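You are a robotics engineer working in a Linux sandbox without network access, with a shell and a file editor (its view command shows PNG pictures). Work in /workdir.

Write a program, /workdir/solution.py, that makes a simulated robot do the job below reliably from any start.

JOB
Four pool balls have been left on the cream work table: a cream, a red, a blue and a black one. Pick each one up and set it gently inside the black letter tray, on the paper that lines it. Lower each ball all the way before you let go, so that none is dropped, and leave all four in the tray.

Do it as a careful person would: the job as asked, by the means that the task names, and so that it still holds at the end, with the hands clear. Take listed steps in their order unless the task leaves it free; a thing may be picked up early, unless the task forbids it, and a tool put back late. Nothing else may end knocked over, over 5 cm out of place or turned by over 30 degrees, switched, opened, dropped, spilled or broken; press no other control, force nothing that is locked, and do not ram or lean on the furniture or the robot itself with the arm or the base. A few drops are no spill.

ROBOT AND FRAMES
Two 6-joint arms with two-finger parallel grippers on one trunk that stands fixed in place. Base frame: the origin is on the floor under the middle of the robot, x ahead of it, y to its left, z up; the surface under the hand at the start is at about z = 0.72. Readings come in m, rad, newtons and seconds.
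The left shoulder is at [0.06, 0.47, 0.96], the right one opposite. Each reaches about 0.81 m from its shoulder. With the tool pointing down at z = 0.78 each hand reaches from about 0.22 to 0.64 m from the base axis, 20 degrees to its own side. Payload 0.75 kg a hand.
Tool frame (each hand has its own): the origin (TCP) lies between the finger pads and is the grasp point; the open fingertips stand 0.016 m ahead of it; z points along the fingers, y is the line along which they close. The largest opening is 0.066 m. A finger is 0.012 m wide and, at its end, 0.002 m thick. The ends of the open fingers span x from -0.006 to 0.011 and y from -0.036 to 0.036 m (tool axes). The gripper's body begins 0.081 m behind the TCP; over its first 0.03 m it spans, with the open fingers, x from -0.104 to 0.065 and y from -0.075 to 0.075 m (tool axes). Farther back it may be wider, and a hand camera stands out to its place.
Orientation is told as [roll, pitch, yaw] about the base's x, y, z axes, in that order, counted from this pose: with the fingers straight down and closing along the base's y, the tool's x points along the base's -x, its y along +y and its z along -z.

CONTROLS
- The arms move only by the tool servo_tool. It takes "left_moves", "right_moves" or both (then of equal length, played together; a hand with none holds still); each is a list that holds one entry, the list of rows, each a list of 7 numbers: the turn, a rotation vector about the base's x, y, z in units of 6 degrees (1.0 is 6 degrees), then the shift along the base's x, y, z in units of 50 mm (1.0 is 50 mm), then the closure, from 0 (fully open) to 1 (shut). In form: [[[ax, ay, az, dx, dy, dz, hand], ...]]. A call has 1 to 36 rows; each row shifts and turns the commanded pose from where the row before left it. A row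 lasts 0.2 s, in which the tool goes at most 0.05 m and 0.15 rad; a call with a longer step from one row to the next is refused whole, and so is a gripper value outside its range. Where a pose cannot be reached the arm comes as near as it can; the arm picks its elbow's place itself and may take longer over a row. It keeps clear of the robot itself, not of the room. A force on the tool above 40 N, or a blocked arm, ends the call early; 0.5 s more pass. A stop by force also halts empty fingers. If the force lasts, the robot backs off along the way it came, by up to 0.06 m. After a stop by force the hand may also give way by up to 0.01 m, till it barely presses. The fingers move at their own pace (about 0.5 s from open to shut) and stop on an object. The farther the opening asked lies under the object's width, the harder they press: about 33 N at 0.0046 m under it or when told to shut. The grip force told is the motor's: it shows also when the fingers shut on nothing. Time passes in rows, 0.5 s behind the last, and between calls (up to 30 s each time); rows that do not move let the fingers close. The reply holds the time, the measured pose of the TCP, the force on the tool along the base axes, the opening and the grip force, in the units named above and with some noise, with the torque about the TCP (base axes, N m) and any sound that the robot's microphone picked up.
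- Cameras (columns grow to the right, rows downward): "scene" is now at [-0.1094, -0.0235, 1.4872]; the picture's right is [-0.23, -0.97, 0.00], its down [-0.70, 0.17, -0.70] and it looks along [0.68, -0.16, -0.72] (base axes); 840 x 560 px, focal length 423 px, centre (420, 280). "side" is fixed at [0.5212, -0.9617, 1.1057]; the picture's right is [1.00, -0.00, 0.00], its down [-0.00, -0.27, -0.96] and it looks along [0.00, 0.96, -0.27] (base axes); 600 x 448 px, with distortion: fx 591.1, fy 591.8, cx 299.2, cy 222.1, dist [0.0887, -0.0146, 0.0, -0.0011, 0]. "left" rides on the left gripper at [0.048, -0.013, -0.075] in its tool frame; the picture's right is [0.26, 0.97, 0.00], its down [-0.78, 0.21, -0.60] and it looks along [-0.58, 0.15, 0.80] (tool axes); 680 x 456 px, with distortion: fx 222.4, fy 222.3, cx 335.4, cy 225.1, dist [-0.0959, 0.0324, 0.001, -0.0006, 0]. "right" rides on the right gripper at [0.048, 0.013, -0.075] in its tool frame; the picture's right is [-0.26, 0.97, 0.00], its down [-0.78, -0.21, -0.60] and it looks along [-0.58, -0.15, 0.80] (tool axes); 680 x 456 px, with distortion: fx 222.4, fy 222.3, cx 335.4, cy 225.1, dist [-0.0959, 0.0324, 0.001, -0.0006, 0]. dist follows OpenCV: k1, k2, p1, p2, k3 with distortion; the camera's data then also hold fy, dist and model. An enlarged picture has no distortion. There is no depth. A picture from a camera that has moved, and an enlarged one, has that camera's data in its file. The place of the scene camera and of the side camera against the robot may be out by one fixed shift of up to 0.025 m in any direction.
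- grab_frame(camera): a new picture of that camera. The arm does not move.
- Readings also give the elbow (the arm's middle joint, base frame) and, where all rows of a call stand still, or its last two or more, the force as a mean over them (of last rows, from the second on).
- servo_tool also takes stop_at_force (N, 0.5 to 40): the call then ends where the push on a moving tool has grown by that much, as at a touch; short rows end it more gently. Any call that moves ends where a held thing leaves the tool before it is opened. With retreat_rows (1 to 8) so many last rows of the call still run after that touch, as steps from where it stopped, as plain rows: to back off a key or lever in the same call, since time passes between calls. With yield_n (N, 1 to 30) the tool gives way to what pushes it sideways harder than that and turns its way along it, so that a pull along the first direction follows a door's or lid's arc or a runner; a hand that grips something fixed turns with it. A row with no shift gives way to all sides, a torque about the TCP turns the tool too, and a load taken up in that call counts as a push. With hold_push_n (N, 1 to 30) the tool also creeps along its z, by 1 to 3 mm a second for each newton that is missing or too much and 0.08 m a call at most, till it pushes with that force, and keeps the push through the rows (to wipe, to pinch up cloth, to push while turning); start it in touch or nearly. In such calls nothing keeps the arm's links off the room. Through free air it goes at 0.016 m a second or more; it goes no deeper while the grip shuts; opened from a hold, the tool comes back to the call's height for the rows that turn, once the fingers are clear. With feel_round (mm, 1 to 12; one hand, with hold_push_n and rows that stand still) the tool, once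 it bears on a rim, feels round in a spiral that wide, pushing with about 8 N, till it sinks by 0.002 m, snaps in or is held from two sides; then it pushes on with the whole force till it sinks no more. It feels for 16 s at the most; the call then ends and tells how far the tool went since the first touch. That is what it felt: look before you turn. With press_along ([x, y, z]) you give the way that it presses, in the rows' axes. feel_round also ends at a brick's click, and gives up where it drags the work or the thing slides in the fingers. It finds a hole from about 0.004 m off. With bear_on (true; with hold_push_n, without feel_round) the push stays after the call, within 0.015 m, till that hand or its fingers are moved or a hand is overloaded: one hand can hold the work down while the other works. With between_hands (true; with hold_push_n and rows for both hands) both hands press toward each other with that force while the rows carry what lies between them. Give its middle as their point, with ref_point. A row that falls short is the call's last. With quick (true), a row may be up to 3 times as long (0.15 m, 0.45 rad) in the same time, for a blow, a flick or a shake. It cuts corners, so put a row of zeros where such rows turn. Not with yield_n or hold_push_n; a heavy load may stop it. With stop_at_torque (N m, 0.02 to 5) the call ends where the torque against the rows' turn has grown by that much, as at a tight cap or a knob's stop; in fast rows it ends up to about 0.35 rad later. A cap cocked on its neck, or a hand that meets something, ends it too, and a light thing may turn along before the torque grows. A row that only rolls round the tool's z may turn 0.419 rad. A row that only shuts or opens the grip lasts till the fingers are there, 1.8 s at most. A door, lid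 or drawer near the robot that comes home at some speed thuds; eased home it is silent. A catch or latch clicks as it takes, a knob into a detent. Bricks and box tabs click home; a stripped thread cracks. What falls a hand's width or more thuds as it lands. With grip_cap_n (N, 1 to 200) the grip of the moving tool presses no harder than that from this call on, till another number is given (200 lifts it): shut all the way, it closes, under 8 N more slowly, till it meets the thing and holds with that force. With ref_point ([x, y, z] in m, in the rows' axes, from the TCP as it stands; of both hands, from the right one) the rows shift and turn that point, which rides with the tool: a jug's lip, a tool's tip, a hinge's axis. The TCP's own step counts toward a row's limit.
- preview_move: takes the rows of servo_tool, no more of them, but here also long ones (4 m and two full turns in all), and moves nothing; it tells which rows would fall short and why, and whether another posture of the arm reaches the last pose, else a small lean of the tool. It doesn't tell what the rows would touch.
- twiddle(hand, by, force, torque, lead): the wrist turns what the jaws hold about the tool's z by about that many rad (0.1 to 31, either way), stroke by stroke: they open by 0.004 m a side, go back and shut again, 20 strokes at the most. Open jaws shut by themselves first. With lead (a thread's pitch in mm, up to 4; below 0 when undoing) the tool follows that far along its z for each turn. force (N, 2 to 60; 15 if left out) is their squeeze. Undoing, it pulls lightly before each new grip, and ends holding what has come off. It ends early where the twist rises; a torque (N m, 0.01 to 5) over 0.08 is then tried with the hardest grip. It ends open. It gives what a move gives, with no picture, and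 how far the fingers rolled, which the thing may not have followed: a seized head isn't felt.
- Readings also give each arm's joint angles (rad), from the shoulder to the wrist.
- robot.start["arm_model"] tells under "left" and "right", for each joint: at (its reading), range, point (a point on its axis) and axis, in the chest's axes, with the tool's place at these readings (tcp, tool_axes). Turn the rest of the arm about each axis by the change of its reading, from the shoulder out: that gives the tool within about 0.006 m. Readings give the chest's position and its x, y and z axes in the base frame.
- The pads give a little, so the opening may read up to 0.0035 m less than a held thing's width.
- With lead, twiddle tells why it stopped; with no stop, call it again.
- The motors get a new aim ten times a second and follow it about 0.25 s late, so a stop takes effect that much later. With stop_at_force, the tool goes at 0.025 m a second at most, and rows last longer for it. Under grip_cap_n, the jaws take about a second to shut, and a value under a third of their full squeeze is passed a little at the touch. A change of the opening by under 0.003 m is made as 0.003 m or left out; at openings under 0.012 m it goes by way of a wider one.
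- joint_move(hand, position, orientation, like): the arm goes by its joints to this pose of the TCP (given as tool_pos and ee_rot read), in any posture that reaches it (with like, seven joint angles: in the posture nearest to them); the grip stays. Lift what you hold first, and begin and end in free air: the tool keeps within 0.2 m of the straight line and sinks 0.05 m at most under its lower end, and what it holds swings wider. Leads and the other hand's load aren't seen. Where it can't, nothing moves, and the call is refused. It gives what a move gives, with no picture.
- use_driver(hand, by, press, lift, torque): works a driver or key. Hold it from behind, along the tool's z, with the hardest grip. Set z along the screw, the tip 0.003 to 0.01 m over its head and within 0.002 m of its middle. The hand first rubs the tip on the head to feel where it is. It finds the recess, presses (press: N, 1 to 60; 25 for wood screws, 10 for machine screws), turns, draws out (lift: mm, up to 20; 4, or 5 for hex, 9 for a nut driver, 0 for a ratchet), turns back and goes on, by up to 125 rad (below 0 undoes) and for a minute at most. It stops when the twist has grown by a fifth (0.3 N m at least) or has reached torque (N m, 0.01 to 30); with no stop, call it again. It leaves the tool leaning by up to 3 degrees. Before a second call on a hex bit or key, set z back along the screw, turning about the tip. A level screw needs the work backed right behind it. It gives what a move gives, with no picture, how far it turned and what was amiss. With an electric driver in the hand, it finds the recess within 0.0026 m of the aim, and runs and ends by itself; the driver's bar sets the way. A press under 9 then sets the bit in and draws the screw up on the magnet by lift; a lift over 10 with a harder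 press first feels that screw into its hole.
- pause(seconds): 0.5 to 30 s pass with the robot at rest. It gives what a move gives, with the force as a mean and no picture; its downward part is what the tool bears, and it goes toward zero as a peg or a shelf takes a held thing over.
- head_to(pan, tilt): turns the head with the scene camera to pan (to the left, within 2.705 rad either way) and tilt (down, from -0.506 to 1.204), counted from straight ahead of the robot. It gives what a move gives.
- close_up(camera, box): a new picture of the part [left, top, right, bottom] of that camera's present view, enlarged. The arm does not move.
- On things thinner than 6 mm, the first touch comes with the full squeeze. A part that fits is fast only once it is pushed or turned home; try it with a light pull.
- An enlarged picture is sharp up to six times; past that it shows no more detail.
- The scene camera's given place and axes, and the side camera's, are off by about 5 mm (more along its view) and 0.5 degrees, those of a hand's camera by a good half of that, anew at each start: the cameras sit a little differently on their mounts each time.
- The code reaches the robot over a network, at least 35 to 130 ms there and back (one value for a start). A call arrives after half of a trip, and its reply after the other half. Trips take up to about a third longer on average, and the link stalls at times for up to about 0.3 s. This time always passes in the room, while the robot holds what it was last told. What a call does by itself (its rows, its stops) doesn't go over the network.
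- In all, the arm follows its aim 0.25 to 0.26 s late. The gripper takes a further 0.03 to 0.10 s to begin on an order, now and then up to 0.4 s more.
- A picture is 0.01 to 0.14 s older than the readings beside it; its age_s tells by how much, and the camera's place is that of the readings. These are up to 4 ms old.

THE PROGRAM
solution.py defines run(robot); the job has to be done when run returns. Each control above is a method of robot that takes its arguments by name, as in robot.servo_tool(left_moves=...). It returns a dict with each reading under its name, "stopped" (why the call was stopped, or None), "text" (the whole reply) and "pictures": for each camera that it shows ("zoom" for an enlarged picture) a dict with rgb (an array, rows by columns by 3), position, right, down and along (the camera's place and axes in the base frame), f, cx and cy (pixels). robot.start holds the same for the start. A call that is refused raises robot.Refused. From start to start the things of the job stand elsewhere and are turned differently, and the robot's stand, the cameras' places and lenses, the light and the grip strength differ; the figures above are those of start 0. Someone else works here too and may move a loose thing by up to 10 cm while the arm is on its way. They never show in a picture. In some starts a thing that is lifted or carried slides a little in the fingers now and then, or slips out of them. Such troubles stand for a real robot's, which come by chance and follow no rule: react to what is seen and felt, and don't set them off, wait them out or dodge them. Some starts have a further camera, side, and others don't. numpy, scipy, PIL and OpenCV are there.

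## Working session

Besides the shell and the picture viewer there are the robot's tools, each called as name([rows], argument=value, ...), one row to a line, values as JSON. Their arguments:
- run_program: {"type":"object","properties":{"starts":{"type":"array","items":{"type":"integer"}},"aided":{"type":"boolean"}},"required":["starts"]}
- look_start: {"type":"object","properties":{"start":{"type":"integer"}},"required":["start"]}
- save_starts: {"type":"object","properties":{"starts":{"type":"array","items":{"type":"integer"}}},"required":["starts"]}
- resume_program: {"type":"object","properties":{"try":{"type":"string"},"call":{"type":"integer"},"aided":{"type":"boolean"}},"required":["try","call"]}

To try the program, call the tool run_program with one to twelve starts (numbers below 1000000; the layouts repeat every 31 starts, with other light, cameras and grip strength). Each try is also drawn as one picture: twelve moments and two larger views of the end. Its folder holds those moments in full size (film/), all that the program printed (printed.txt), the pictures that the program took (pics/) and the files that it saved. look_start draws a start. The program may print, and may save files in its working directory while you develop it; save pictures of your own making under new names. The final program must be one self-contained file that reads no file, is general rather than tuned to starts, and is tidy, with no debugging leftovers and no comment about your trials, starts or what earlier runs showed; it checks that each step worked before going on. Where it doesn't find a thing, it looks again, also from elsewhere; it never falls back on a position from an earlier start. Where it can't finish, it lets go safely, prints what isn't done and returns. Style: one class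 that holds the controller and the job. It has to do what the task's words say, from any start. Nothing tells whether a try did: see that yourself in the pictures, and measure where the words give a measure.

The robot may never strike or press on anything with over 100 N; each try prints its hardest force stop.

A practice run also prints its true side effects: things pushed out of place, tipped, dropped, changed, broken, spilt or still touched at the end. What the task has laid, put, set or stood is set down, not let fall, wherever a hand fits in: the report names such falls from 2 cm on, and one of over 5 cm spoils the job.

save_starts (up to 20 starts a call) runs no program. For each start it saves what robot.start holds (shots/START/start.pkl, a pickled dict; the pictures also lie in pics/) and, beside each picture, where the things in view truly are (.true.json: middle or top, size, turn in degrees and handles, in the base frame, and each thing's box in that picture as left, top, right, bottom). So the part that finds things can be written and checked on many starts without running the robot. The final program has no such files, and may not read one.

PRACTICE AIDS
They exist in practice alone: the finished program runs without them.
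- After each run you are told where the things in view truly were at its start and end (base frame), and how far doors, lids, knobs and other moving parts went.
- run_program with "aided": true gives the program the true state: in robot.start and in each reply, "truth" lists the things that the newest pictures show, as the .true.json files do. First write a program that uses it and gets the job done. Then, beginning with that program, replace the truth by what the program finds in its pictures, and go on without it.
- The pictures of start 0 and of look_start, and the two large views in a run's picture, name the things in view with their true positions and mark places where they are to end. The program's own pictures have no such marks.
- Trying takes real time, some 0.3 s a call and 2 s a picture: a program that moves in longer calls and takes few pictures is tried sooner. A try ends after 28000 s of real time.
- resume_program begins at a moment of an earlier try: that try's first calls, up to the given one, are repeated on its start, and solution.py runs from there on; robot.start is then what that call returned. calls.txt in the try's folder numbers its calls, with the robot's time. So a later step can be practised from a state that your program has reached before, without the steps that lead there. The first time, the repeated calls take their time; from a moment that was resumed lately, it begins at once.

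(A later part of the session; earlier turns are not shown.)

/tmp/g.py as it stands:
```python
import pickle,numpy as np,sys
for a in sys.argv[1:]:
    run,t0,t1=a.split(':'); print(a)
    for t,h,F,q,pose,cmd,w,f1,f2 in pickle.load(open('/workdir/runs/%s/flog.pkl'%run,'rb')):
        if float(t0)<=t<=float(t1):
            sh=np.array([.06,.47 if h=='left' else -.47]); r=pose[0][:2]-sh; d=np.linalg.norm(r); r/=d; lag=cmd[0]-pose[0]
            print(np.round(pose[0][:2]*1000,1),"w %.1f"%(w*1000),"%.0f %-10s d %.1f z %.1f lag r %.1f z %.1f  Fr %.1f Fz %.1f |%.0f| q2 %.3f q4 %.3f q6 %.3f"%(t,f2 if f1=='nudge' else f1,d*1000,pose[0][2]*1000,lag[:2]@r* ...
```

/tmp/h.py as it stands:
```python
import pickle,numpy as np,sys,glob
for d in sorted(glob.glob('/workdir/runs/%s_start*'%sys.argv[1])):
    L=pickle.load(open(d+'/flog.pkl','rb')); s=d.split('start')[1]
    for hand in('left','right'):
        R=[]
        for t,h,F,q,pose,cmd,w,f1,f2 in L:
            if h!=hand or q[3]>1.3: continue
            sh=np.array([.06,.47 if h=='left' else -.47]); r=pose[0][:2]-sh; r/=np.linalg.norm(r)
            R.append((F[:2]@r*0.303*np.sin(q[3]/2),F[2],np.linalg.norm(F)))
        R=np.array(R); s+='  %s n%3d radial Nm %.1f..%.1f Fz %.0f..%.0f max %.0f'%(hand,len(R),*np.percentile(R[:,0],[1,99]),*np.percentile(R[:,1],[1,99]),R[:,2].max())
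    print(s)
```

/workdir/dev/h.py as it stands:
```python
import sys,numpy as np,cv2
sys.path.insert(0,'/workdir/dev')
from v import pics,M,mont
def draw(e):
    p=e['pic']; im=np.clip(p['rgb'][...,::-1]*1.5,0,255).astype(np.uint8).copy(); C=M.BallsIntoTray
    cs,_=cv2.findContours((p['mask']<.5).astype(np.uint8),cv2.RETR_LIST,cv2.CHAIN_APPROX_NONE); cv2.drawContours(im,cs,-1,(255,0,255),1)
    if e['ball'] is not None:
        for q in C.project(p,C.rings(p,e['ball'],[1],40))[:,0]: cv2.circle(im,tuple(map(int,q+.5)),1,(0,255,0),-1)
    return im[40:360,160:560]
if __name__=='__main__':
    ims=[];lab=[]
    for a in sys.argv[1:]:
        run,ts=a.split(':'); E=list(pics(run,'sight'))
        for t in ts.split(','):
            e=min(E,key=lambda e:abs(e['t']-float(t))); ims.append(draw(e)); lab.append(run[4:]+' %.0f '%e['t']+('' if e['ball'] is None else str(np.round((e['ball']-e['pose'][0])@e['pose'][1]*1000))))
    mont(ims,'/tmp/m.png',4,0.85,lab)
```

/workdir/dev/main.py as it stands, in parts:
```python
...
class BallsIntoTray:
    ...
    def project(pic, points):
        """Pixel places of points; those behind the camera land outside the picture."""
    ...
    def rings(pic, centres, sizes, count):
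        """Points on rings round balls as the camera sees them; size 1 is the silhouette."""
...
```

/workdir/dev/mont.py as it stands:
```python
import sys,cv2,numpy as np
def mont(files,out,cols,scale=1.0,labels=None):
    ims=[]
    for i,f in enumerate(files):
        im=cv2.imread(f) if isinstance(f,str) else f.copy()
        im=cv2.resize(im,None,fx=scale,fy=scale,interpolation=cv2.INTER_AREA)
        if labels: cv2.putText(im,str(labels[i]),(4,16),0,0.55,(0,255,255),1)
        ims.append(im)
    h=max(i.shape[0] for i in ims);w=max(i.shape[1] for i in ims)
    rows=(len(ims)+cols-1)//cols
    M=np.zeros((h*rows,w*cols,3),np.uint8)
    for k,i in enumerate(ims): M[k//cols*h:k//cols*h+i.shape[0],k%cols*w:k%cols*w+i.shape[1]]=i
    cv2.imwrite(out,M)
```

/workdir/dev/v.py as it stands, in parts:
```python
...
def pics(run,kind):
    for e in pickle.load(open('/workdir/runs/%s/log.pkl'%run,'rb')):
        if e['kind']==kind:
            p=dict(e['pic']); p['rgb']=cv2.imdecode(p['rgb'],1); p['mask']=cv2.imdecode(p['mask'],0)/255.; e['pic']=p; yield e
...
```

View /tmp/m.png

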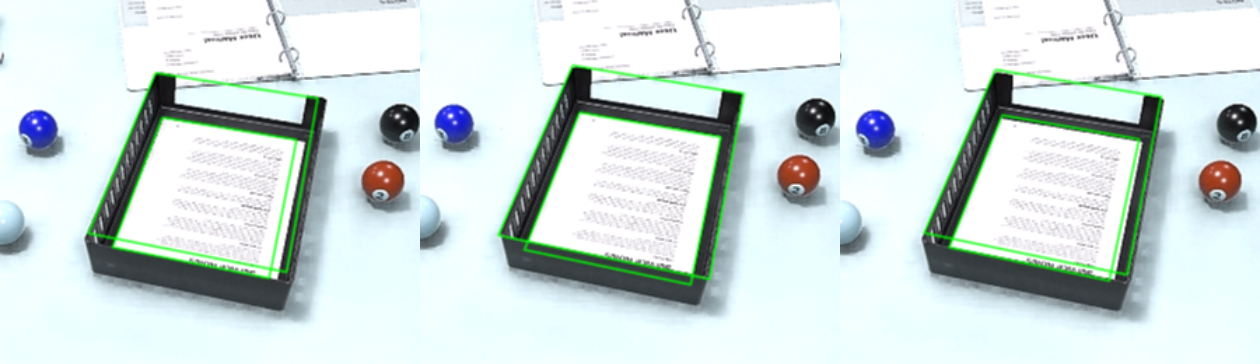

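```bash
cd /workdir; python3 dev/h.py 007_start16:229,230 007_start34:234,45 006_start14:212 006_start8:181; cp /tmp/m.png /tmp/m1.png; for a in 35:60 35:83 36:113 46:154 13:129; do s=${a%:*}; t=${a#*:}; grep -E "^($t|$((t-1))|$((t+1))) survey" runs/007_start$s/notes.txt | cut -c1-200; done; cat > dev/s.py <<'E'
import sys,numpy as np,cv2
sys.path.insert(0,'/workdir/dev')
from v import pics,M,mont
def draw(e,c):
    p=e['pic']; im=np.clip(p['rgb'][...,::-1]*1.2,0,255).astype(np.uint8).copy(); C=M.BallsIntoTray
    cs,_=cv2.findContours((p['mask']<.5).astype(np.uint8),cv2.RETR_LIST,cv2.CHAIN_APPROX_NONE); cv2.drawContours(im,cs,-1,(255,0,255),1)
    for b in e['balls'].values():
        for q in C.project(p,C.rings(p,b,[1.1],20))[:,0]: im[int(q[1]+.5)%560,int(q[0]+.5)%840]=(0,255,0)
    q=C.project(p,e['balls'][c])
    return cv2.resize(cv2.getRectSubPix(im,(160,130),tuple(map(float,q))),None,fx=2,fy=2)
ims=[];lab=[]
for a in sys.argv[1:]:
    run,t,c=a.split(':'); e=min(pics(run,'survey'),key=lambda e:abs(e['t']-float(t))); ims.append(draw(e,c)); lab.append(a[4:])
mont(ims,'/tmp/m.png',4,1,lab)
E
python3 dev/s.py 007_start35:60:black 007_start36:113:black 007_start46:154:black 007_start13:129:red; python3 -c "
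import sys;sys.path.insert(0,'dev');from mont import mont;mont(['/tmp/m1.png','/tmp/m.png'],'/tmp/m2.png',1)
import cv2;cv2.imwrite('/tmp/m2.png',cv2.imread('/tmp/m2.png')[:810])"
```

```text
60 survey [553.7 -58.4 12.1] 0.87  [cream [413.5 167.9] 0.90] [red [667.2 166.3] 0.61] [black [767.4 -731.6] 0.59]
83 survey [553.7 -58.4 12.1] 0.84  [cream [413.8 168.0] 0.89] [red [667.5 166.4] 0.61] [blue [580.3 -80.9] 0.79] [black [501.9 -431.7] 0.67]
113 survey [534.8 -45.2 2.1] 0.93  [cream [537.1 -38.5] 0.82] [red [573.2 170.1] 0.76] [black [797.4 -821.3] 0.53]
154 survey [547.0 -43.0 177.2] 0.77  [cream [445.4 148.5] 0.86] [red [693.6 167.5] 0.59] [blue [444.9 -92.1] 0.69] [black [563.2 -84.7] 0.66]
129 survey [479.4 -8.1 188.3] 0.84  [red [512.0 195.7] 0.44] [blue [501.4 -62.1] 0.84] [black [499.3 -335.7] 0.75]
```

View /tmp/m2.png

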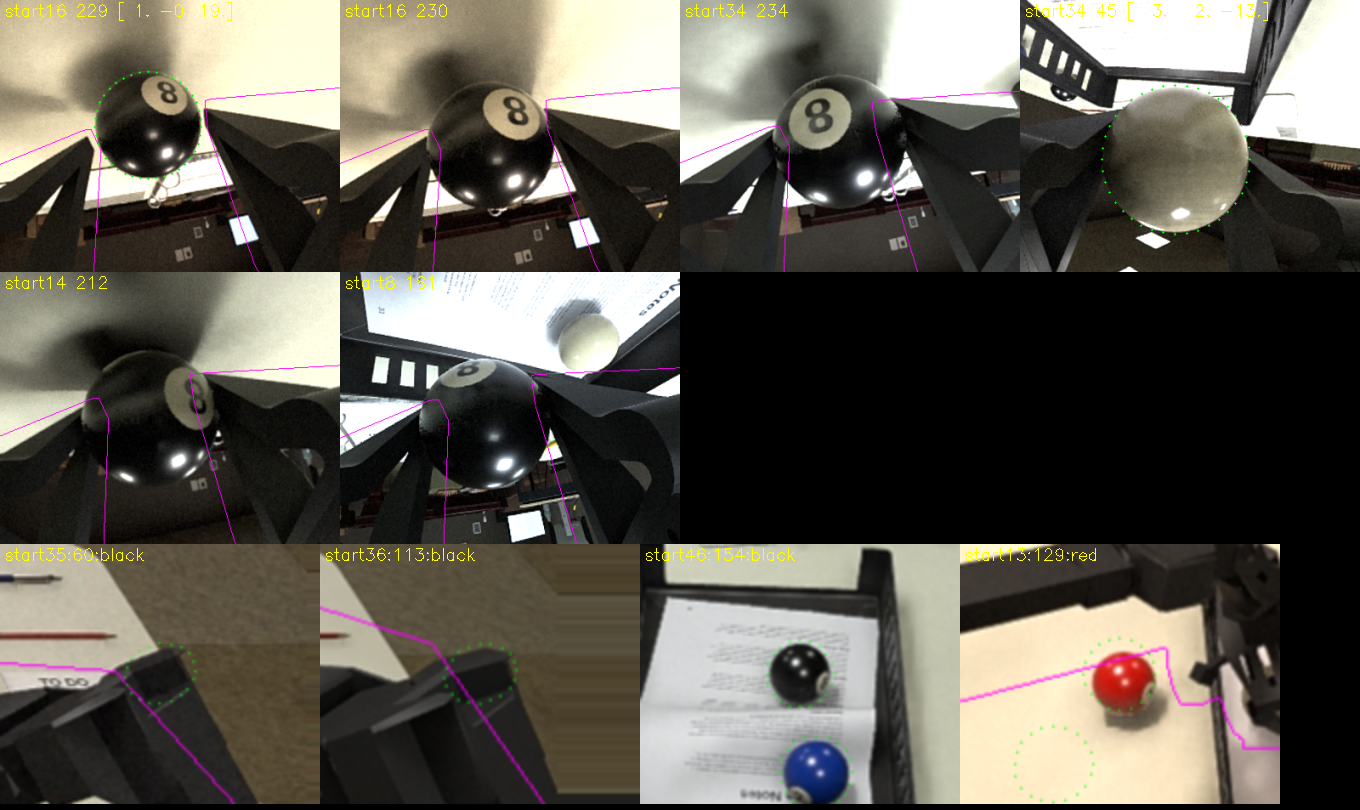

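```bash
cd /workdir; sed -E 's/\[(cream|red|blue|black) \[([^]]*)\] ([0-9.]+)\]/\1(\2)/g' runs/007_start46/notes.txt | awk '$1>95 && $1<160' | cut -c1-250; python3 /tmp/g.py 007_start46:122:150 | cut -c1-120; python3 dev/v.py 007_start46:82,112,130,154,230,305
```

```text
96   sight blue [-2.4 -1.96 -2.4] at [377.6 -243.0 752.0] 0.61 lag [5.6 2.5 -10.5]
97   sight blue [2.3 0.38 -1.59] at [377.5 -242.5 751.9] 0.69 lag [4.3 1.50 -10.0]
97   realign [4.1 -7.8 3.3]
99   grip 55.0 19.7
99   sight blue [2.4 -1.19 -1.59] at [378.8 -244.0 751.9] 0.67 lag [3.8 1.70 -10.1]
107   creep 1,-0,0 1,-0,0 1,-0,0 1,-1,1 -1,0,6 -4,0,11 -0,1,14 -0,1,17 -4,-0,22 -3,-1,24
109 survey [538.0 -41.0 177.3] 0.78  cream(445.4 148.5) red(693.6 167.7) black(540.4 -85.7)
109 SPOT blue [445.2 -96.6 753.6] [94.1 2.5] room 23.1
115 survey [538.0 -41.0 177.3] 0.82  cream(445.3 148.4) red(693.8 167.6) black?
115   sight blue [0.80 -0.01 -0.20] at [442.9 -100.5 858.6] 0.39 lag [2.4 3.1 -3.4]
133   down 52.8/4.6 27.9/2.9 26.3/3.9 24.4/3.6 21.4/3.0 20.2/4.7 17.6/4.2 15.8/3.8 14.3/5.5 12.5/4.0 10.0/3.7 8.4/4.2 6.3/4.0 4.4/3.8 2.2/3.5 -1.1/3.8 -1.6/5.7 -1.6/9.4 xy [443.7 -95.1]
133 survey [538.0 -41.0 177.3] 0.83  cream(444.9 148.2) red(693.4 167.5) black?
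147   creep 1,1,-0 2,3,-0 2,1,1 1,1,2 -1,-1,2 -0,-0,3 -1,-1,8 1,3,9 -0,3,13 -2,-1,16 -4,-3,24
154 survey [547.0 -43.0 177.2] 0.77  cream(445.4 148.5) red(693.6 167.5) blue(444.9 -92.1) black(563.2 -84.7)
154 PICK cream left [-79.8 5.0] 0.91
159 survey [547.0 -43.0 177.2] 0.77  cream(444.4 147.8) red? blue(444.8 -92.1) black(563.1 -84.7)
159   sight cream [-6.6 11.1 124.4] at [452.7 145.6 749.9] 0.84 lag [1.47 -2.9 -3.5]
007_start46:122:150
[444.7 -94.8] w 55.0 122 touch_down d 537.4 z 777.1 lag r 1.1 z -8.4  Fr 5.0 Fz 4.7 |7| q2 0.850 q4 1.194 q6 1.070
[444.3 -94.9] w 55.0 123 touch_down d 537.0 z 774.5 lag r 1.4 z -7.8  Fr 2.5 Fz 4.2 |5| q2 0.853 q4 1.196 q6 1.066
[444.5 -94.8] w 55.0 124 touch_down d 537.2 z 772.7 lag r 1.2 z -8.0  Fr 3.2 Fz 3.8 |5| q2 0.857 q4 1.196 q6 1.061
[444.3 -94.8] w 55.0 125 touch_down d 537.1 z 771.2 lag r 1.4 z -8.5  Fr 3.5 Fz 5.5 |7| q2 0.860 q4 1.196 q6 1.058
[444.4 -94.9] w 55.0 126 touch_down d 537.1 z 769.4 lag r 1.4 z -8.7  Fr 5.4 Fz 4.0 |7| q2 0.862 q4 1.197 q6 1.054
[444.1 -94.8] w 55.0 127 touch_down d 536.9 z 766.9 lag r 1.5 z -8.2  Fr 2.1 Fz 3.7 |4| q2 0.867 q4 1.197 q6 1.051
[444.3 -94.9] w 55.0 128 touch_down d 537.0 z 765.3 lag r 1.4 z -8.6  Fr 4.2 Fz 4.2 |6| q2 0.871 q4 1.197 q6 1.045
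[444.1 -95.1] w 55.0 128 touch_down d 536.7 z 763.2 lag r 1.7 z -8.5  Fr 3.8 Fz 4.0 |6| q2 0.874 q4 1.199 q6 1.042
[444.2 -94.9] w 55.0 129 touch_down d 536.9 z 761.3 lag r 1.5 z -8.6  Fr 4.4 Fz 3.8 |6| q2 0.876 q4 1.199 q6 1.038
[443.7 -95.1] w 55.0 130 touch_down d 536.4 z 759.1 lag r 2.0 z -8.4  Fr 3.5 Fz 3.5 |5| q2 0.881 q4 1.199 q6 1.035
[443.6 -95.7] w 55.0 131 touch_down d 536.0 z 755.8 lag r 2.5 z -7.1  Fr -1.3 Fz 3.8 |4| q2 0.887 q4 1.201 q6 1.031
[443.8 -95.5] w 55.0 132 touch_down d 536.2 z 755.3 lag r 2.2 z -8.6  Fr -5.0 Fz 5.7 |8| q2 0.887 q4 1.201 q6 1.028
[443.7 -95.1] w 55.0 133 touch_down d 536.4 z 755.3 lag r 2.0 z -10.6  Fr -10.5 Fz 9.4 |14| q2 0.888 q4 1.201 q6 1.028
[443.9 -94.2] w 55.0 134 let_go     d 537.2 z 755.4 lag r 1.2 z -6.7  Fr -11.6 Fz 4.8 |13| q2 0.888 q4 1.201 q6 1.025
[443.8 -94.3] w 61.0 136 set_grip   d 537.1 z 755.1 lag r 1.4 z -6.4  Fr -5.0 Fz 2.5 |6| q2 0.888 q4 1.201 q6 1.025
[443.7 -94.4] w 65.9 138 set_grip   d 536.9 z 754.9 lag r 1.5 z -6.2  Fr -8.3 Fz 3.0 |9| q2 0.888 q4 1.201 q6 1.025
[442.8 -95.2] w 66.0 138 creep      d 535.7 z 754.8 lag r 2.7 z -2.1  Fr -4.0 Fz 0.8 |4| q2 0.888 q4 1.199 q6 1.031
[441.2 -96.7] w 66.0 139 creep      d 533.5 z 754.7 lag r 6.1 z 2.1  Fr -8.9 Fz -0.1 |9| q2 0.888 q4 1.199 q6 1.040
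[442.5 -96.2] w 66.0 140 creep      d 534.8 z 756.0 lag r 8.2 z 5.0  Fr -8.7 Fz -1.0 |9| q2 0.888 q4 1.197 q6 1.042
[443.2 -95.2] w 66.0 141 creep      d 536.0 z 756.6 lag r 9.2 z 8.4  Fr -9.9 Fz -3.7 |11| q2 0.888 q4 1.194 q6 1.038
[444.7 -93.9] w 66.0 142 creep      d 538.0 z 756.7 lag r 8.1 z 12.3  Fr 21.2 Fz -7.4 |22| q2 0.888 q4 1.196 q6 1.028
[444.1 -94.3] w 66.0 143 creep      d 537.3 z 758.3 lag r 7.7 z 14.7  Fr 22.2 Fz -8.7 |24| q2 0.881 q4 1.201 q6 1.028
[444.4 -93.9] w 66.0 144 creep      d 537.8 z 762.9 lag r 6.9 z 14.1  Fr 18.9 Fz -7.9 |21| q2 0.873 q4 1.203 q6 1.033
[441.2 -96.4] w 66.0 144 creep      d 533.8 z 763.8 lag r 10.1 z 17.2  Fr 3.1 Fz -8.4 |9| q2 0.871 q4 1.203 q6 1.056
[441.1 -94.8] w 66.0 145 creep      d 534.8 z 767.5 lag r 12.2 z 17.5  Fr -4.1 Fz -8.5 |9| q2 0.864 q4 1.201 q6 1.058
[444.5 -92.9] w 66.0 146 creep      d 538.6 z 771.0 lag r 10.6 z 18.0  Fr 3.0 Fz -8.5 |9| q2 0.864 q4 1.190 q6 1.059
[446.5 -91.4] w 66.0 147 creep      d 541.0 z 778.8 lag r 6.5 z 14.2  Fr 24.5 Fz -6.9 |25| q2 0.848 q4 1.190 q6 1.059
[440.6 -94.8] w 66.0 149 travel     d 534.4 z 852.5 lag r 6.6 z 17.5  Fr -3.1 Fz -9.3 |10| q2 0.757 q4 1.101 q6 1.299
(560, 840, 3)
```

View /tmp/m.png

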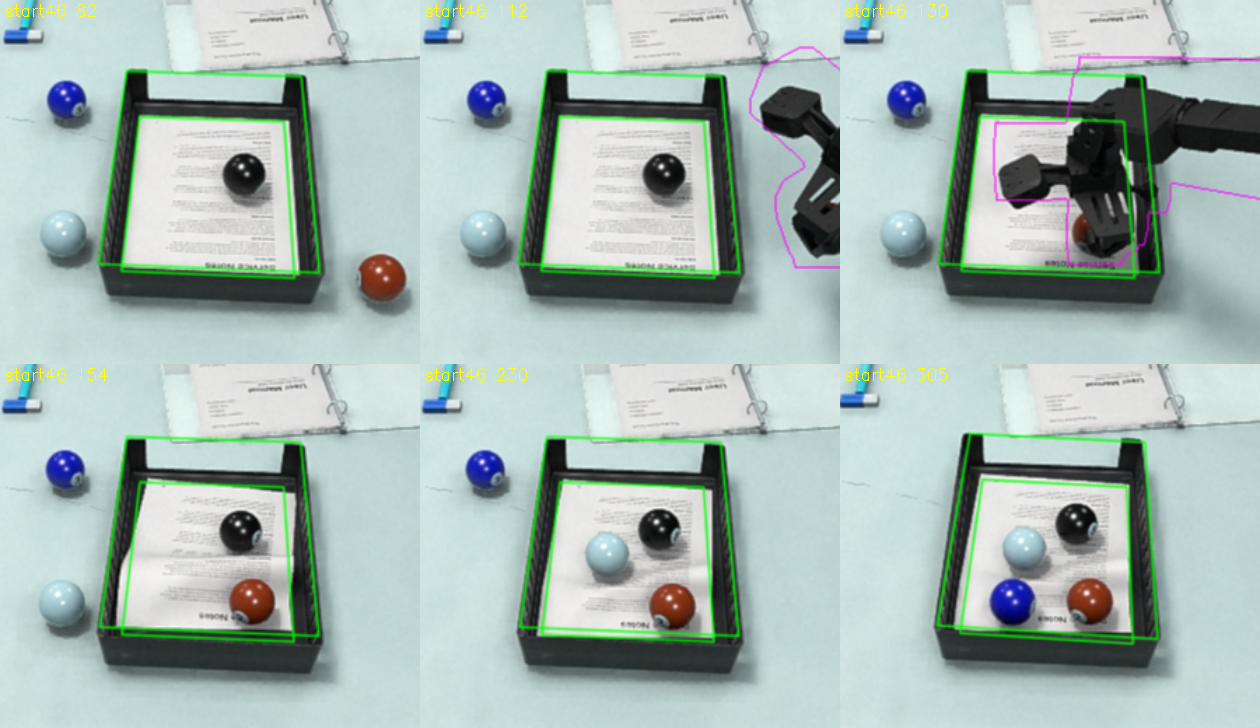

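```bash
cd /workdir && wc -l dev/main.py && cat dev/main.py | sed -n 1,420p
```

```text
826 dev/main.py
"""Sets four pool balls gently on the paper in the letter tray.

The head camera finds the tray and the balls. A hand's own camera guides its fingers round a
ball. The ball is then lowered onto a free spot until the arm feels the paper, and let go.
"""
import cv2
import numpy as np
from scipy.spatial.distance import cdist
from scipy.spatial.transform import Rotation

# The things of the job (m).
COLOURS = ("cream", "red", "blue", "black")
RADIUS = 0.0286
TABLE_Z = 0.72
PAPER_Z = TABLE_Z + 0.005
RIM_Z = TABLE_Z + 0.065
TRAY_HALF = np.array([0.1725, 0.1275])
PAPER_HALF = np.array([0.14, 0.108])
GLOSS_PX = 1.2  # a ball's outermost rim mirrors its surroundings, so it looks this much smaller

# The robot. Finger sections and hand boxes are in the left tool's frame.
SIDES = {"left": 1, "right": -1}
UP = np.array([0.0, 0.0, 1.0])
DOWN = np.diag([-1.0, 1.0, -1.0])
OPENING = 0.066
FINGER = np.array([[(x, y, z) for x in xs for y in ys] for z, xs, ys in (
    (0.016, (-0.006, 0.008), (0.0, 0.003)),
    (-0.046, (-0.028, 0.028), (0.0, 0.028)),
    (-0.081, (-0.020, 0.022), (0.0, 0.028)))])
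HAND_BOXES = np.array([[(-0.024, -0.076, -0.108), (0.026, 0.076, -0.081)],
                       [(0.040, -0.026, -0.098), (0.062, 0.000, -0.077)],
                       [(-0.120, -0.026, -0.150), (-0.028, 0.026, -0.103)],
                       [(-0.040, -0.030, -0.220), (0.030, 0.030, -0.105)]])
STAND_X, STAND_Z = 0.18, 0.84
ROW_S = 0.2
ROW_UNITS = np.array([np.radians(6)] * 3 + [0.05] * 3)
MOST_LAG = np.array([0.015, 0.015, 0.025])

# The way of working.
PARK = np.array([0.34, 0.54, 1.0])
HEAD_TILT = 0.87
TRAVEL_Z = 0.87
CARRY_Z = 0.855
GRASP = np.array([0.001, 0.0, -0.001])
ROOM = 0.025
SURE = 0.5  # the merit of a find from which on it cannot be a look-alike
CRAMPED, UNREACHABLE = 10, 100


class BallsIntoTray:
    """The controller and the job. A step that fails raises RuntimeError and is tried anew."""

    def __init__(self, robot):
        self.robot = robot
        self.now = robot.start
        self.closure = {hand: 0.0 for hand in SIDES}
        self.command = {hand: self.pose(hand) for hand in SIDES}
        self.arms = {hand: self.measure_arm(hand) for hand in SIDES}
        self.skins = {hand: self.skin(self.hand_parts(hand, OPENING)) for hand in SIDES}
        self.head_shift = np.zeros(3)
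        self.aligned = False
        self.tray = None
        self.balls = {}
        self.merits = dict.fromkeys(COLOURS, 0.0)
        self.lowered = {}
        self.failures = dict.fromkeys(COLOURS, 0)

    # ------------------------------------------------------------------ geometry

    @staticmethod
    def grid(middle, half, step):
        steps = np.broadcast_to(step, len(middle))
        ticks = [m + np.arange(-h, h + 1e-9, s) for m, h, s in zip(middle, half, steps)]
        return np.stack(np.meshgrid(*ticks, indexing="ij"), -1).reshape(-1, len(middle))

    @staticmethod
    def ramp(value, low, high):
        return np.clip((value - low) / (high - low), 0, 1).astype(np.float32)

    @staticmethod
    def border(half, z, count):
        """Points along the two short and then the two long sides of a level rectangle."""
        run = np.linspace(-0.9, 0.9, count)
        ends = [(s * half[0], t * half[1], z) for s in (-1, 1) for t in run]
        return np.array(ends + [(t * half[0], s * half[1], z) for s in (-1, 1) for t in run])

    @staticmethod
    def from_tray(trays, local):
        """Base-frame places of points given in the frame of each tray (x, y, yaw)."""
        x, y, yaw = np.moveaxis(np.asarray(trays, np.float32)[..., None, :], -1, 0)
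        u, v, z = np.float32(local).T
        cos, sin = np.cos(yaw), np.sin(yaw)
        return np.stack(np.broadcast_arrays(x + cos * u - sin * v, y + sin * u + cos * v, z), -1)

    @staticmethod
    def into_tray(trays, points):
        """The places (along, across) of base-frame points in a tray's frame."""
        x, y, yaw = np.moveaxis(np.asarray(trays), -1, 0)
        dx, dy = points[..., 0] - x, points[..., 1] - y
        cos, sin = np.cos(yaw), np.sin(yaw)
        return np.stack([cos * dx + sin * dy, cos * dy - sin * dx], -1)

    def in_tray(self, ball):
        return bool(np.all(np.abs(self.into_tray(self.tray, ball)) < TRAY_HALF))

    def wall_gap(self, points):
        """The level distance of points from the tray's walls, from within or without."""
        over = np.abs(self.into_tray(np.float32(self.tray), points)) - np.float32(TRAY_HALF)
        return np.linalg.norm(np.maximum(over, 0), axis=-1) - np.minimum(over.max(-1), 0)

    def on_paper(self, ball):
        return bool(np.all(np.abs(self.into_tray(self.tray, ball)) < PAPER_HALF - 0.006))

    @staticmethod
    def tool_axes(heading, lean):
        """Tool axes with level jaws and the fingers leant from the vertical toward a heading."""
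        angles = np.stack(np.broadcast_arrays(-lean, heading), -1)
        turns = Rotation.from_euler("yz", angles.reshape(-1, 2)).as_matrix()
        return turns.reshape(angles.shape[:-1] + (3, 3)) @ DOWN

    @staticmethod
    def hand_parts(hand, opening):
        """Convex parts of a hand, fingers first, each as eight corners in the tool frame."""
        fingers = [(FINGER[k:k + 2].reshape(-1, 3) + [0, opening / 2, 0]) * [1, side, 1]
                   for side in (1, -1) for k in (0, 1)]
        boxes = [[(x, y, z) for z in box[:, 2] for x in box[:, 0] for y in box[:, 1]]
                 for box in HAND_BOXES]
        return np.array(fingers + boxes) * [1, SIDES[hand], 1]

    @staticmethod
    def skin(parts):
        """Points along those edges of a hand's parts that can come near the work."""
        edges = [(part[a], part[b]) for part in parts
                 for a in range(8) for b in range(a) if a ^ b in (1, 2, 4)]
        points = [np.linspace(a, b, int(np.linalg.norm(a - b) / 0.015) + 2) for a, b in edges]
        points = np.unique(np.vstack(points).round(3), axis=0)
        return points[points[:, 2] > -0.1].astype(np.float32)

    def measure_arm(self, hand):
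        """Shoulder, link lengths and the upper arm's lowest slope, from the robot's own model."""
        model = self.robot.start["arm_model"][hand]
        shoulder, elbow, wrist = np.array(model["point"])[[1, 3, 5]]
        upper = elbow - shoulder
        slope = np.arctan2(upper[2], upper @ np.cross(model["axis"][1], UP))
        return {"shoulder": self.now["chest position"] + shoulder @ self.now["chest axes"],
                "upper": np.linalg.norm(upper),
                "fore": np.linalg.norm(wrist - elbow),
                "tool": np.linalg.norm(model["tcp"] - wrist),
                "lowest": slope - (model["range"][1][1] - model["at"][1])}

    # ------------------------------------------------------------------ pictures

    @staticmethod
    def project(pic, points):
        """Pixel places of points; those behind the camera land outside the picture."""
        offsets = np.asarray(points, np.float32) - np.float32(pic["position"])
        axes = np.float32([pic["right"], pic["down"], pic["along"]])
        x, y, z = np.moveaxis(offsets @ axes.T, -1, 0)
        z = np.maximum(z, 1e-3)
        x, y = np.clip(x / z, -4, 4), np.clip(y / z, -4, 4)
        if pic.get("dist") is not None:
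            k1, k2, p1, p2, k3 = map(float, pic["dist"])
            r2 = x * x + y * y
            gain = 1 + r2 * (k1 + r2 * (k2 + r2 * k3))
            x, y = (x * gain + 2 * p1 * x * y + p2 * (r2 + 2 * x * x),
                    y * gain + p1 * (r2 + 2 * y * y) + 2 * p2 * x * y)
        return np.stack([pic["cx"] - 0.5 + pic["f"] * x,
                         pic["cy"] - 0.5 + pic.get("fy", pic["f"]) * y], -1).astype(np.float32)

    @staticmethod
    def sample(image, pixels):
        """Values of a one-channel image at pixel places; zero outside it."""
        flat = pixels.reshape(-1, 2)
        padded = np.zeros((-(-len(flat) // 1024) * 1024, 2), np.float32)
        padded[:len(flat)] = flat
        values = cv2.remap(image, padded.reshape(-1, 1024, 2), None, cv2.INTER_LINEAR)
        return values.ravel()[:len(flat)].reshape(pixels.shape[:-1])

    @staticmethod
    def to_level(pic, points, z):
        """Where the camera's rays through the points meet the level z."""
        rays = points - pic["position"]
        return pic["position"] + rays * (z - pic["position"][2]) / rays[..., 2:]

    def read_colours(self, pic):
        """The picture with maps of what each pixel looks like, the lit table taken as white."""
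        rgb = cv2.GaussianBlur(pic["rgb"].astype(np.float32), (0, 0), 0.8)
        coarse = rgb[::4, ::4]
        lit = coarse[coarse.min(2) >= np.percentile(coarse.min(2), 80)]
        r, g, b = np.moveaxis(rgb / np.maximum(np.median(lit, 0), 1), -1, 0) + 0.03
        value = np.maximum(np.maximum(r, g), b)
        warm = np.log(r / b)
        red = self.ramp((r - g) / (r + g + 0.06), 0.12, 0.35)
        blue = self.ramp((b - r) / (b + r + 0.06), 0.12, 0.35)
        light = self.ramp(value, 0.18, 0.32)
        plain = (1 - red) * (1 - blue)
        like = {"cream": np.clip(warm / 0.1, 0, 2.5) * light * plain, "red": red, "blue": blue,
                "black": np.clip(np.log(0.55 / value) / 0.6, 0, 3) * plain}
        edge = {"cream": 3 * np.clip(warm, -0.2, 0.35) * light, "red": r - g, "blue": b - r,
                "black": -np.sqrt(value)}
        paper = self.ramp(value, 0.35, 0.55) * self.ramp(warm, 0.06, -0.04) * plain
        return dict(pic, like=like, edge=edge, value=value, paper=paper, open=np.ones_like(r))

    def hide(self, pic, parts, margin):
        """Marks the pixels that these convex parts of the robot may cover."""
        for part in parts:
            pixels = np.clip(self.project(pic, part), -4000, 4000).astype(np.int32)
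            cv2.fillConvexPoly(pic["open"], cv2.convexHull(pixels), 0.0)
        pic["open"] = cv2.erode(pic["open"], np.ones((2 * margin + 1,) * 2, np.uint8))

    def hand_picture(self, hand, hide_fingers=True):
        pic = self.read_colours(self.robot.grab_frame(camera=hand)["pictures"][hand])
        if hide_fingers:
            position, axes = self.pose(hand)
            fingers = self.hand_parts(hand, self.now[f"{hand}_grip_width"])[:4]
            self.hide(pic, position + fingers @ axes.T, 3)
        return pic

    def head_picture(self):
        """The head camera's view, enlarged to the table, with the arms marked as hiding it."""
        lens = self.robot.start["pictures"]["scene"]
        middle = np.array([lens["cx"], lens["cy"]])
        half = middle * min(0.8 * lens["f"] / lens["cx"], 0.95)
        box = [int(v) for v in (*(middle - half), *(middle + half))]
        pic = self.read_colours(self.robot.close_up(camera="scene", box=box)["pictures"]["zoom"])
        pic["position"] = pic["position"] + self.head_shift
        cube = self.grid([0, 0, 0], [0.035] * 3, 0.07)
        parts = []
        for hand, arm in self.arms.items():
            position, axes = self.pose(hand)
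            wrist = position - arm["tool"] * axes[:, 2]
            parts += [np.vstack([cube + self.now[f"{hand}_elbow"], cube + end])
                      for end in (arm["shoulder"], wrist)]
            parts += list(position + self.hand_parts(hand, self.now[f"{hand}_grip_width"]) @ axes.T)
            if self.holding(hand):
                parts.append(position + 0.7 * cube)
        self.hide(pic, parts, 5)
        return pic

    # ------------------------------------------------------------------ finding balls

    @staticmethod
    def rings(pic, centres, sizes, count):
        """Points on rings round balls as the camera sees them; size 1 is the silhouette."""
        ray = np.float32(centres - pic["position"])
        reach = np.linalg.norm(ray, axis=-1, keepdims=True)
        u = np.cross(np.float32(pic["down"]), ray)
        u /= np.linalg.norm(u, axis=-1, keepdims=True)
        v = np.cross(ray / reach, u)
        turn = np.linspace(0, 2 * np.pi, count, endpoint=False, dtype=np.float32)[:, None]
        spokes = np.cos(turn) * u[..., None, :] + np.sin(turn) * v[..., None, :]
        spokes *= (RADIUS / np.sqrt(np.maximum(1 - (RADIUS / reach) ** 2, 0.1)))[..., None]
        return (np.float32(centres)[..., None, None, :]
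                + spokes[..., None, :] * np.float32(sizes)[:, None])

    def ball_scores(self, pic, colour, centres):
        """How well a ball of this colour at each of the centres explains the picture, 0 to 1."""
        pixels = self.project(pic, self.rings(pic, centres, [0.35, 0.8, 1.2], 24))
        like, seen = self.sample(pic["like"][colour], pixels), self.sample(pic["open"], pixels)
        core = np.minimum(like[..., :2], 1) * seen[..., :2]
        filled = core.sum((-1, -2)) / (seen[..., :2].sum((-1, -2)) + 1e-3)
        rim = seen[..., 1] * seen[..., 2]
        step = (np.clip(like[..., 1] - like[..., 2], 0, 1) * rim).sum(-1)
        return filled * step / np.maximum(rim.sum(-1), 12)

    def edge_rays(self, pic, colour, centre, span, count):
        """Rays to where the ball's colour ends, sought on spokes near a guessed silhouette."""
        points = self.rings(pic, centre, np.linspace(1 - span, 1 + span, 41), count)
        pixels = self.project(pic, points)
        step_px = np.linalg.norm(pixels[:, 1] - pixels[:, 0], axis=1).mean() + 1e-3
        profile = cv2.GaussianBlur(self.sample(pic["edge"][colour], pixels), (0, 1),
                                   float(np.clip(0.7 / step_px, 0.6, 8)))
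        seen = cv2.erode(self.sample(pic["open"], pixels), np.ones((1, 7), np.uint8)) > 0.99
        fall = -np.gradient(profile, axis=1) * seen / step_px
        spokes, at = np.arange(count), fall[:, 1:-1].argmax(1) + 1
        before, peak, after = (fall[spokes, at + k] for k in (-1, 0, 1))
        good = (peak > 0.01) & (np.minimum(before, after) > 0) & (peak >= np.maximum(before, after))
        part = 0.5 * (before - after) / np.minimum(before - 2 * peak + after, -1e-6)
        edge = points[spokes, at] + part[:, None] * (points[:, 1] - points[:, 0])
        rays = (edge - pic["position"])[good]
        return rays / np.linalg.norm(rays, axis=1, keepdims=True)

    def fit_ball(self, pic, colour, centre):
        """Fits a cone to the silhouette; gives the ball's centre and the share of it that fits."""
        count, rng = 72, np.random.default_rng(0)

        def misses(cones, rays):
            norm = np.linalg.norm(cones, axis=-1, keepdims=True)
            return np.abs(np.arccos(np.clip(cones @ rays.T / norm, -1, 1))
                          - np.arccos(np.minimum(1 / norm, 1)))

        for span in (0.35, 0.15):
            rays = self.edge_rays(pic, colour, centre, span, count)
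            if len(rays) < count / 4:
                return centre, 0.0
            slack = max(0.7 / pic["f"], 0.015 * RADIUS / np.linalg.norm(centre - pic["position"]))
            triples = np.argsort(rng.random((150, len(rays))), axis=1)[:, :3]
            cones = np.linalg.pinv(rays[triples]).sum(-1)
            cone = cones[np.minimum(misses(cones, rays), slack).sum(1).argmin()]
            for _ in range(3):
                fits = misses(cone, rays) < 1.5 * slack
                if fits.sum() < count / 6:
                    return centre, 0.0
                cone = np.linalg.lstsq(rays[fits], np.ones(fits.sum()), rcond=None)[0]
            norm = np.linalg.norm(cone)
            angle = np.arccos(min(1 / norm, 1)) + GLOSS_PX / pic["f"]
            centre = pic["position"] + cone / norm * RADIUS / np.sin(angle)
        return centre, fits.sum() / count

    def find_ball(self, pic, colour, centres):
        """The centre and the merit of the best ball near one of the centres, or (None, 0)."""
        like = cv2.blur(np.minimum(pic["like"][colour], 1) * pic["open"], (15, 15))
        centres = centres[self.sample(like, self.project(pic, centres)) > 0.15]
        best, best_merit = None, 0.0
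        if not len(centres):
            return best, best_merit
        scores = self.ball_scores(pic, colour, centres)
        for _ in range(8):
            guess = centres[scores.argmax()]
            if scores.max() < max(0.2, best_merit):
                break
            scores = np.where(np.linalg.norm(centres - guess, axis=1) < RADIUS / 2, 0, scores)
            centre, share = self.fit_ball(pic, colour, guess)
            found, guessed = np.linalg.norm([centre, guess] - pic["position"], axis=1)
            if share > 0.35 and 0.82 < found / guessed < 1.2:
                score = self.ball_scores(pic, colour, centre[None])[0]
                if score > 0.35 and score * share > best_merit:
                    best, best_merit = centre, score * share
        return best, best_merit

    def sight(self, hand, colour, expected, spread):
        """Where the hand's camera shows the ball, within spread of where it is expected."""
        before_fingers = np.linalg.norm(expected - self.pose(hand)[0]) < 0.05
        pic = self.hand_picture(hand, hide_fingers=colour == "black" or not before_fingers)
        ball, merit = self.find_ball(pic, colour, self.grid(expected, [spread, spread, 0], 0.004))
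        if ball is None or (merit < SURE and np.linalg.norm(ball - expected) > 0.04):
            return None
        return ball

    # ------------------------------------------------------------------ finding the tray

    def tray_scores(self, pic, trays, inset):
        """How well trays (x, y, yaw) explain a picture: a light sheet within three black walls."""
        count = 5 if inset > 0.008 else 14
        mouth = TRAY_HALF - 0.003
        borders = ((PAPER_HALF - inset, PAPER_Z), (PAPER_HALF + inset, PAPER_Z),
                   (mouth - inset, RIM_Z), (mouth + inset, RIM_Z),
                   (PAPER_HALF / 2, PAPER_Z), (TRAY_HALF, RIM_Z - 0.008))
        points = self.from_tray(trays, np.vstack([self.border(*b, count) for b in borders]))
        points = points.reshape(len(trays), len(borders), -1, 3)
        pixels = self.project(pic, points)
        value, seen = self.sample(pic["value"], pixels), self.sample(pic["open"], pixels)
        seen[:, 3, :count] = 0  # the tray's -x end has a low lip instead of a wall

        def behind(border, z):
            return self.into_tray(trays[:, None], self.to_level(pic, points[:, border], z))

        in_sight = mouth - np.abs(np.maximum(behind(1, RIM_Z), [0, -1]))
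        before_paper = PAPER_HALF - np.abs(behind(3, PAPER_Z))

        def mean(values, weights):
            return (values * weights).sum(-1) / (weights.sum(-1) + 0.1 * count)

        inner, outer = np.hstack([value[:, 0], value[:, 2]]), np.hstack([value[:, 1], value[:, 3]])
        weights = np.hstack([seen[:, 0] * seen[:, 1] * self.ramp(in_sight.min(-1), 0, 0.006),
                             seen[:, 2] * seen[:, 3] * self.ramp(before_paper.min(-1), 0, 0.006)])
        edges = mean(np.clip((inner - outer) / (0.6 * inner + 0.05), -0.3, 1), weights)
        paper = mean(self.sample(pic["paper"], pixels[:, 4]), seen[:, 4])
        walls = mean(self.ramp(value[:, 5, count:], 0.7, 0.4), seen[:, 5, count:])
        return (2 * edges + paper + walls) / 4

    def find_tray(self, pic):
        """The tray's (x, y, yaw), or None. It stays where it was unless a place fits far better."""
        trays = self.grid([0.52, 0.0, 0.0], [0.26, 0.33, np.pi], [0.015, 0.015, np.pi / 20])
        scores = np.hstack([self.tray_scores(pic, some, 0.011) for some in np.array_split(trays, 16)])
        found = []
        if self.tray is not None:
            found.append((self.tray_scores(pic, self.tray[None], 0.006)[0] + 0.12, tuple(self.tray)))
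        for _ in range(4):
            tray = trays[scores.argmax()]
            scores = np.where(np.abs(trays - tray) @ [1, 1, 0.1] < 0.05, -1, scores)
            for step, inset in ((0.005, 0.007), (0.002, 0.004), (0.001, 0.002)):
                near = self.grid(tray, [3 * step, 3 * step, 18 * step], [step, step, 6 * step])
                tray = near[self.tray_scores(pic, near, inset).argmax()]
            found.append((self.tray_scores(pic, tray[None], 0.006)[0], tuple(tray)))
        score, tray = max(found)
        return np.array(tray) if score > 0.65 else None

    def head_lift(self, pic, tray):
        """How much higher the camera is than told, from the size at which it shows the paper."""
        sight = np.append(tray[:2], PAPER_Z) - pic["position"]
        lifts = np.arange(-0.04, 0.0401, 0.004)
        near = self.grid(tray, [0.004, 0.004, 0.012], [0.001, 0.001, 0.006])
        views = [dict(pic, position=pic["position"] + lift * sight / sight[2]) for lift in lifts]
        scores = np.array([self.tray_scores(view, near, 0.0015).max() for view in views])
        return np.average(lifts, weights=np.maximum(scores - scores.max() + 0.02, 0))

    # ------------------------------------------------------------------ keeping track

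    def note_ball(self, pic, colour):
        """Seeks a ball and notes its place; tells whether it was seen."""
        centres = self.grid([0.52, 0, TABLE_Z + RADIUS], [0.34, 0.85, 0], 0.005)
        shoulders = [arm["shoulder"][:2] for arm in self.arms.values()]
        possible = (cdist(centres[:, :2], shoulders).min(1) < 0.8) & (self.wall_gap(centres) > 0.02)
        ball, merit = self.find_ball(pic, colour, centres[possible])
        if ball is None:
            return False
        inside = self.in_tray(self.to_level(pic, ball, PAPER_Z + RADIUS))
        ball = self.to_level(pic, ball, RADIUS + (PAPER_Z if inside else TABLE_Z))
        if np.linalg.norm(ball - self.balls.get(colour, np.inf)) < 0.02:
            merit = max(merit, self.merits[colour])
        if np.linalg.norm(ball - self.lowered.get(colour, np.inf)) < 0.02:
            merit = SURE
        # A look-alike must not displace a ball that is only hidden.
        if merit < min(self.merits[colour], SURE) or self.wall_gap(ball) < 0.016:
            return False
        self.balls[colour], self.merits[colour] = ball, merit
        return True

    def doubtful(self):
```

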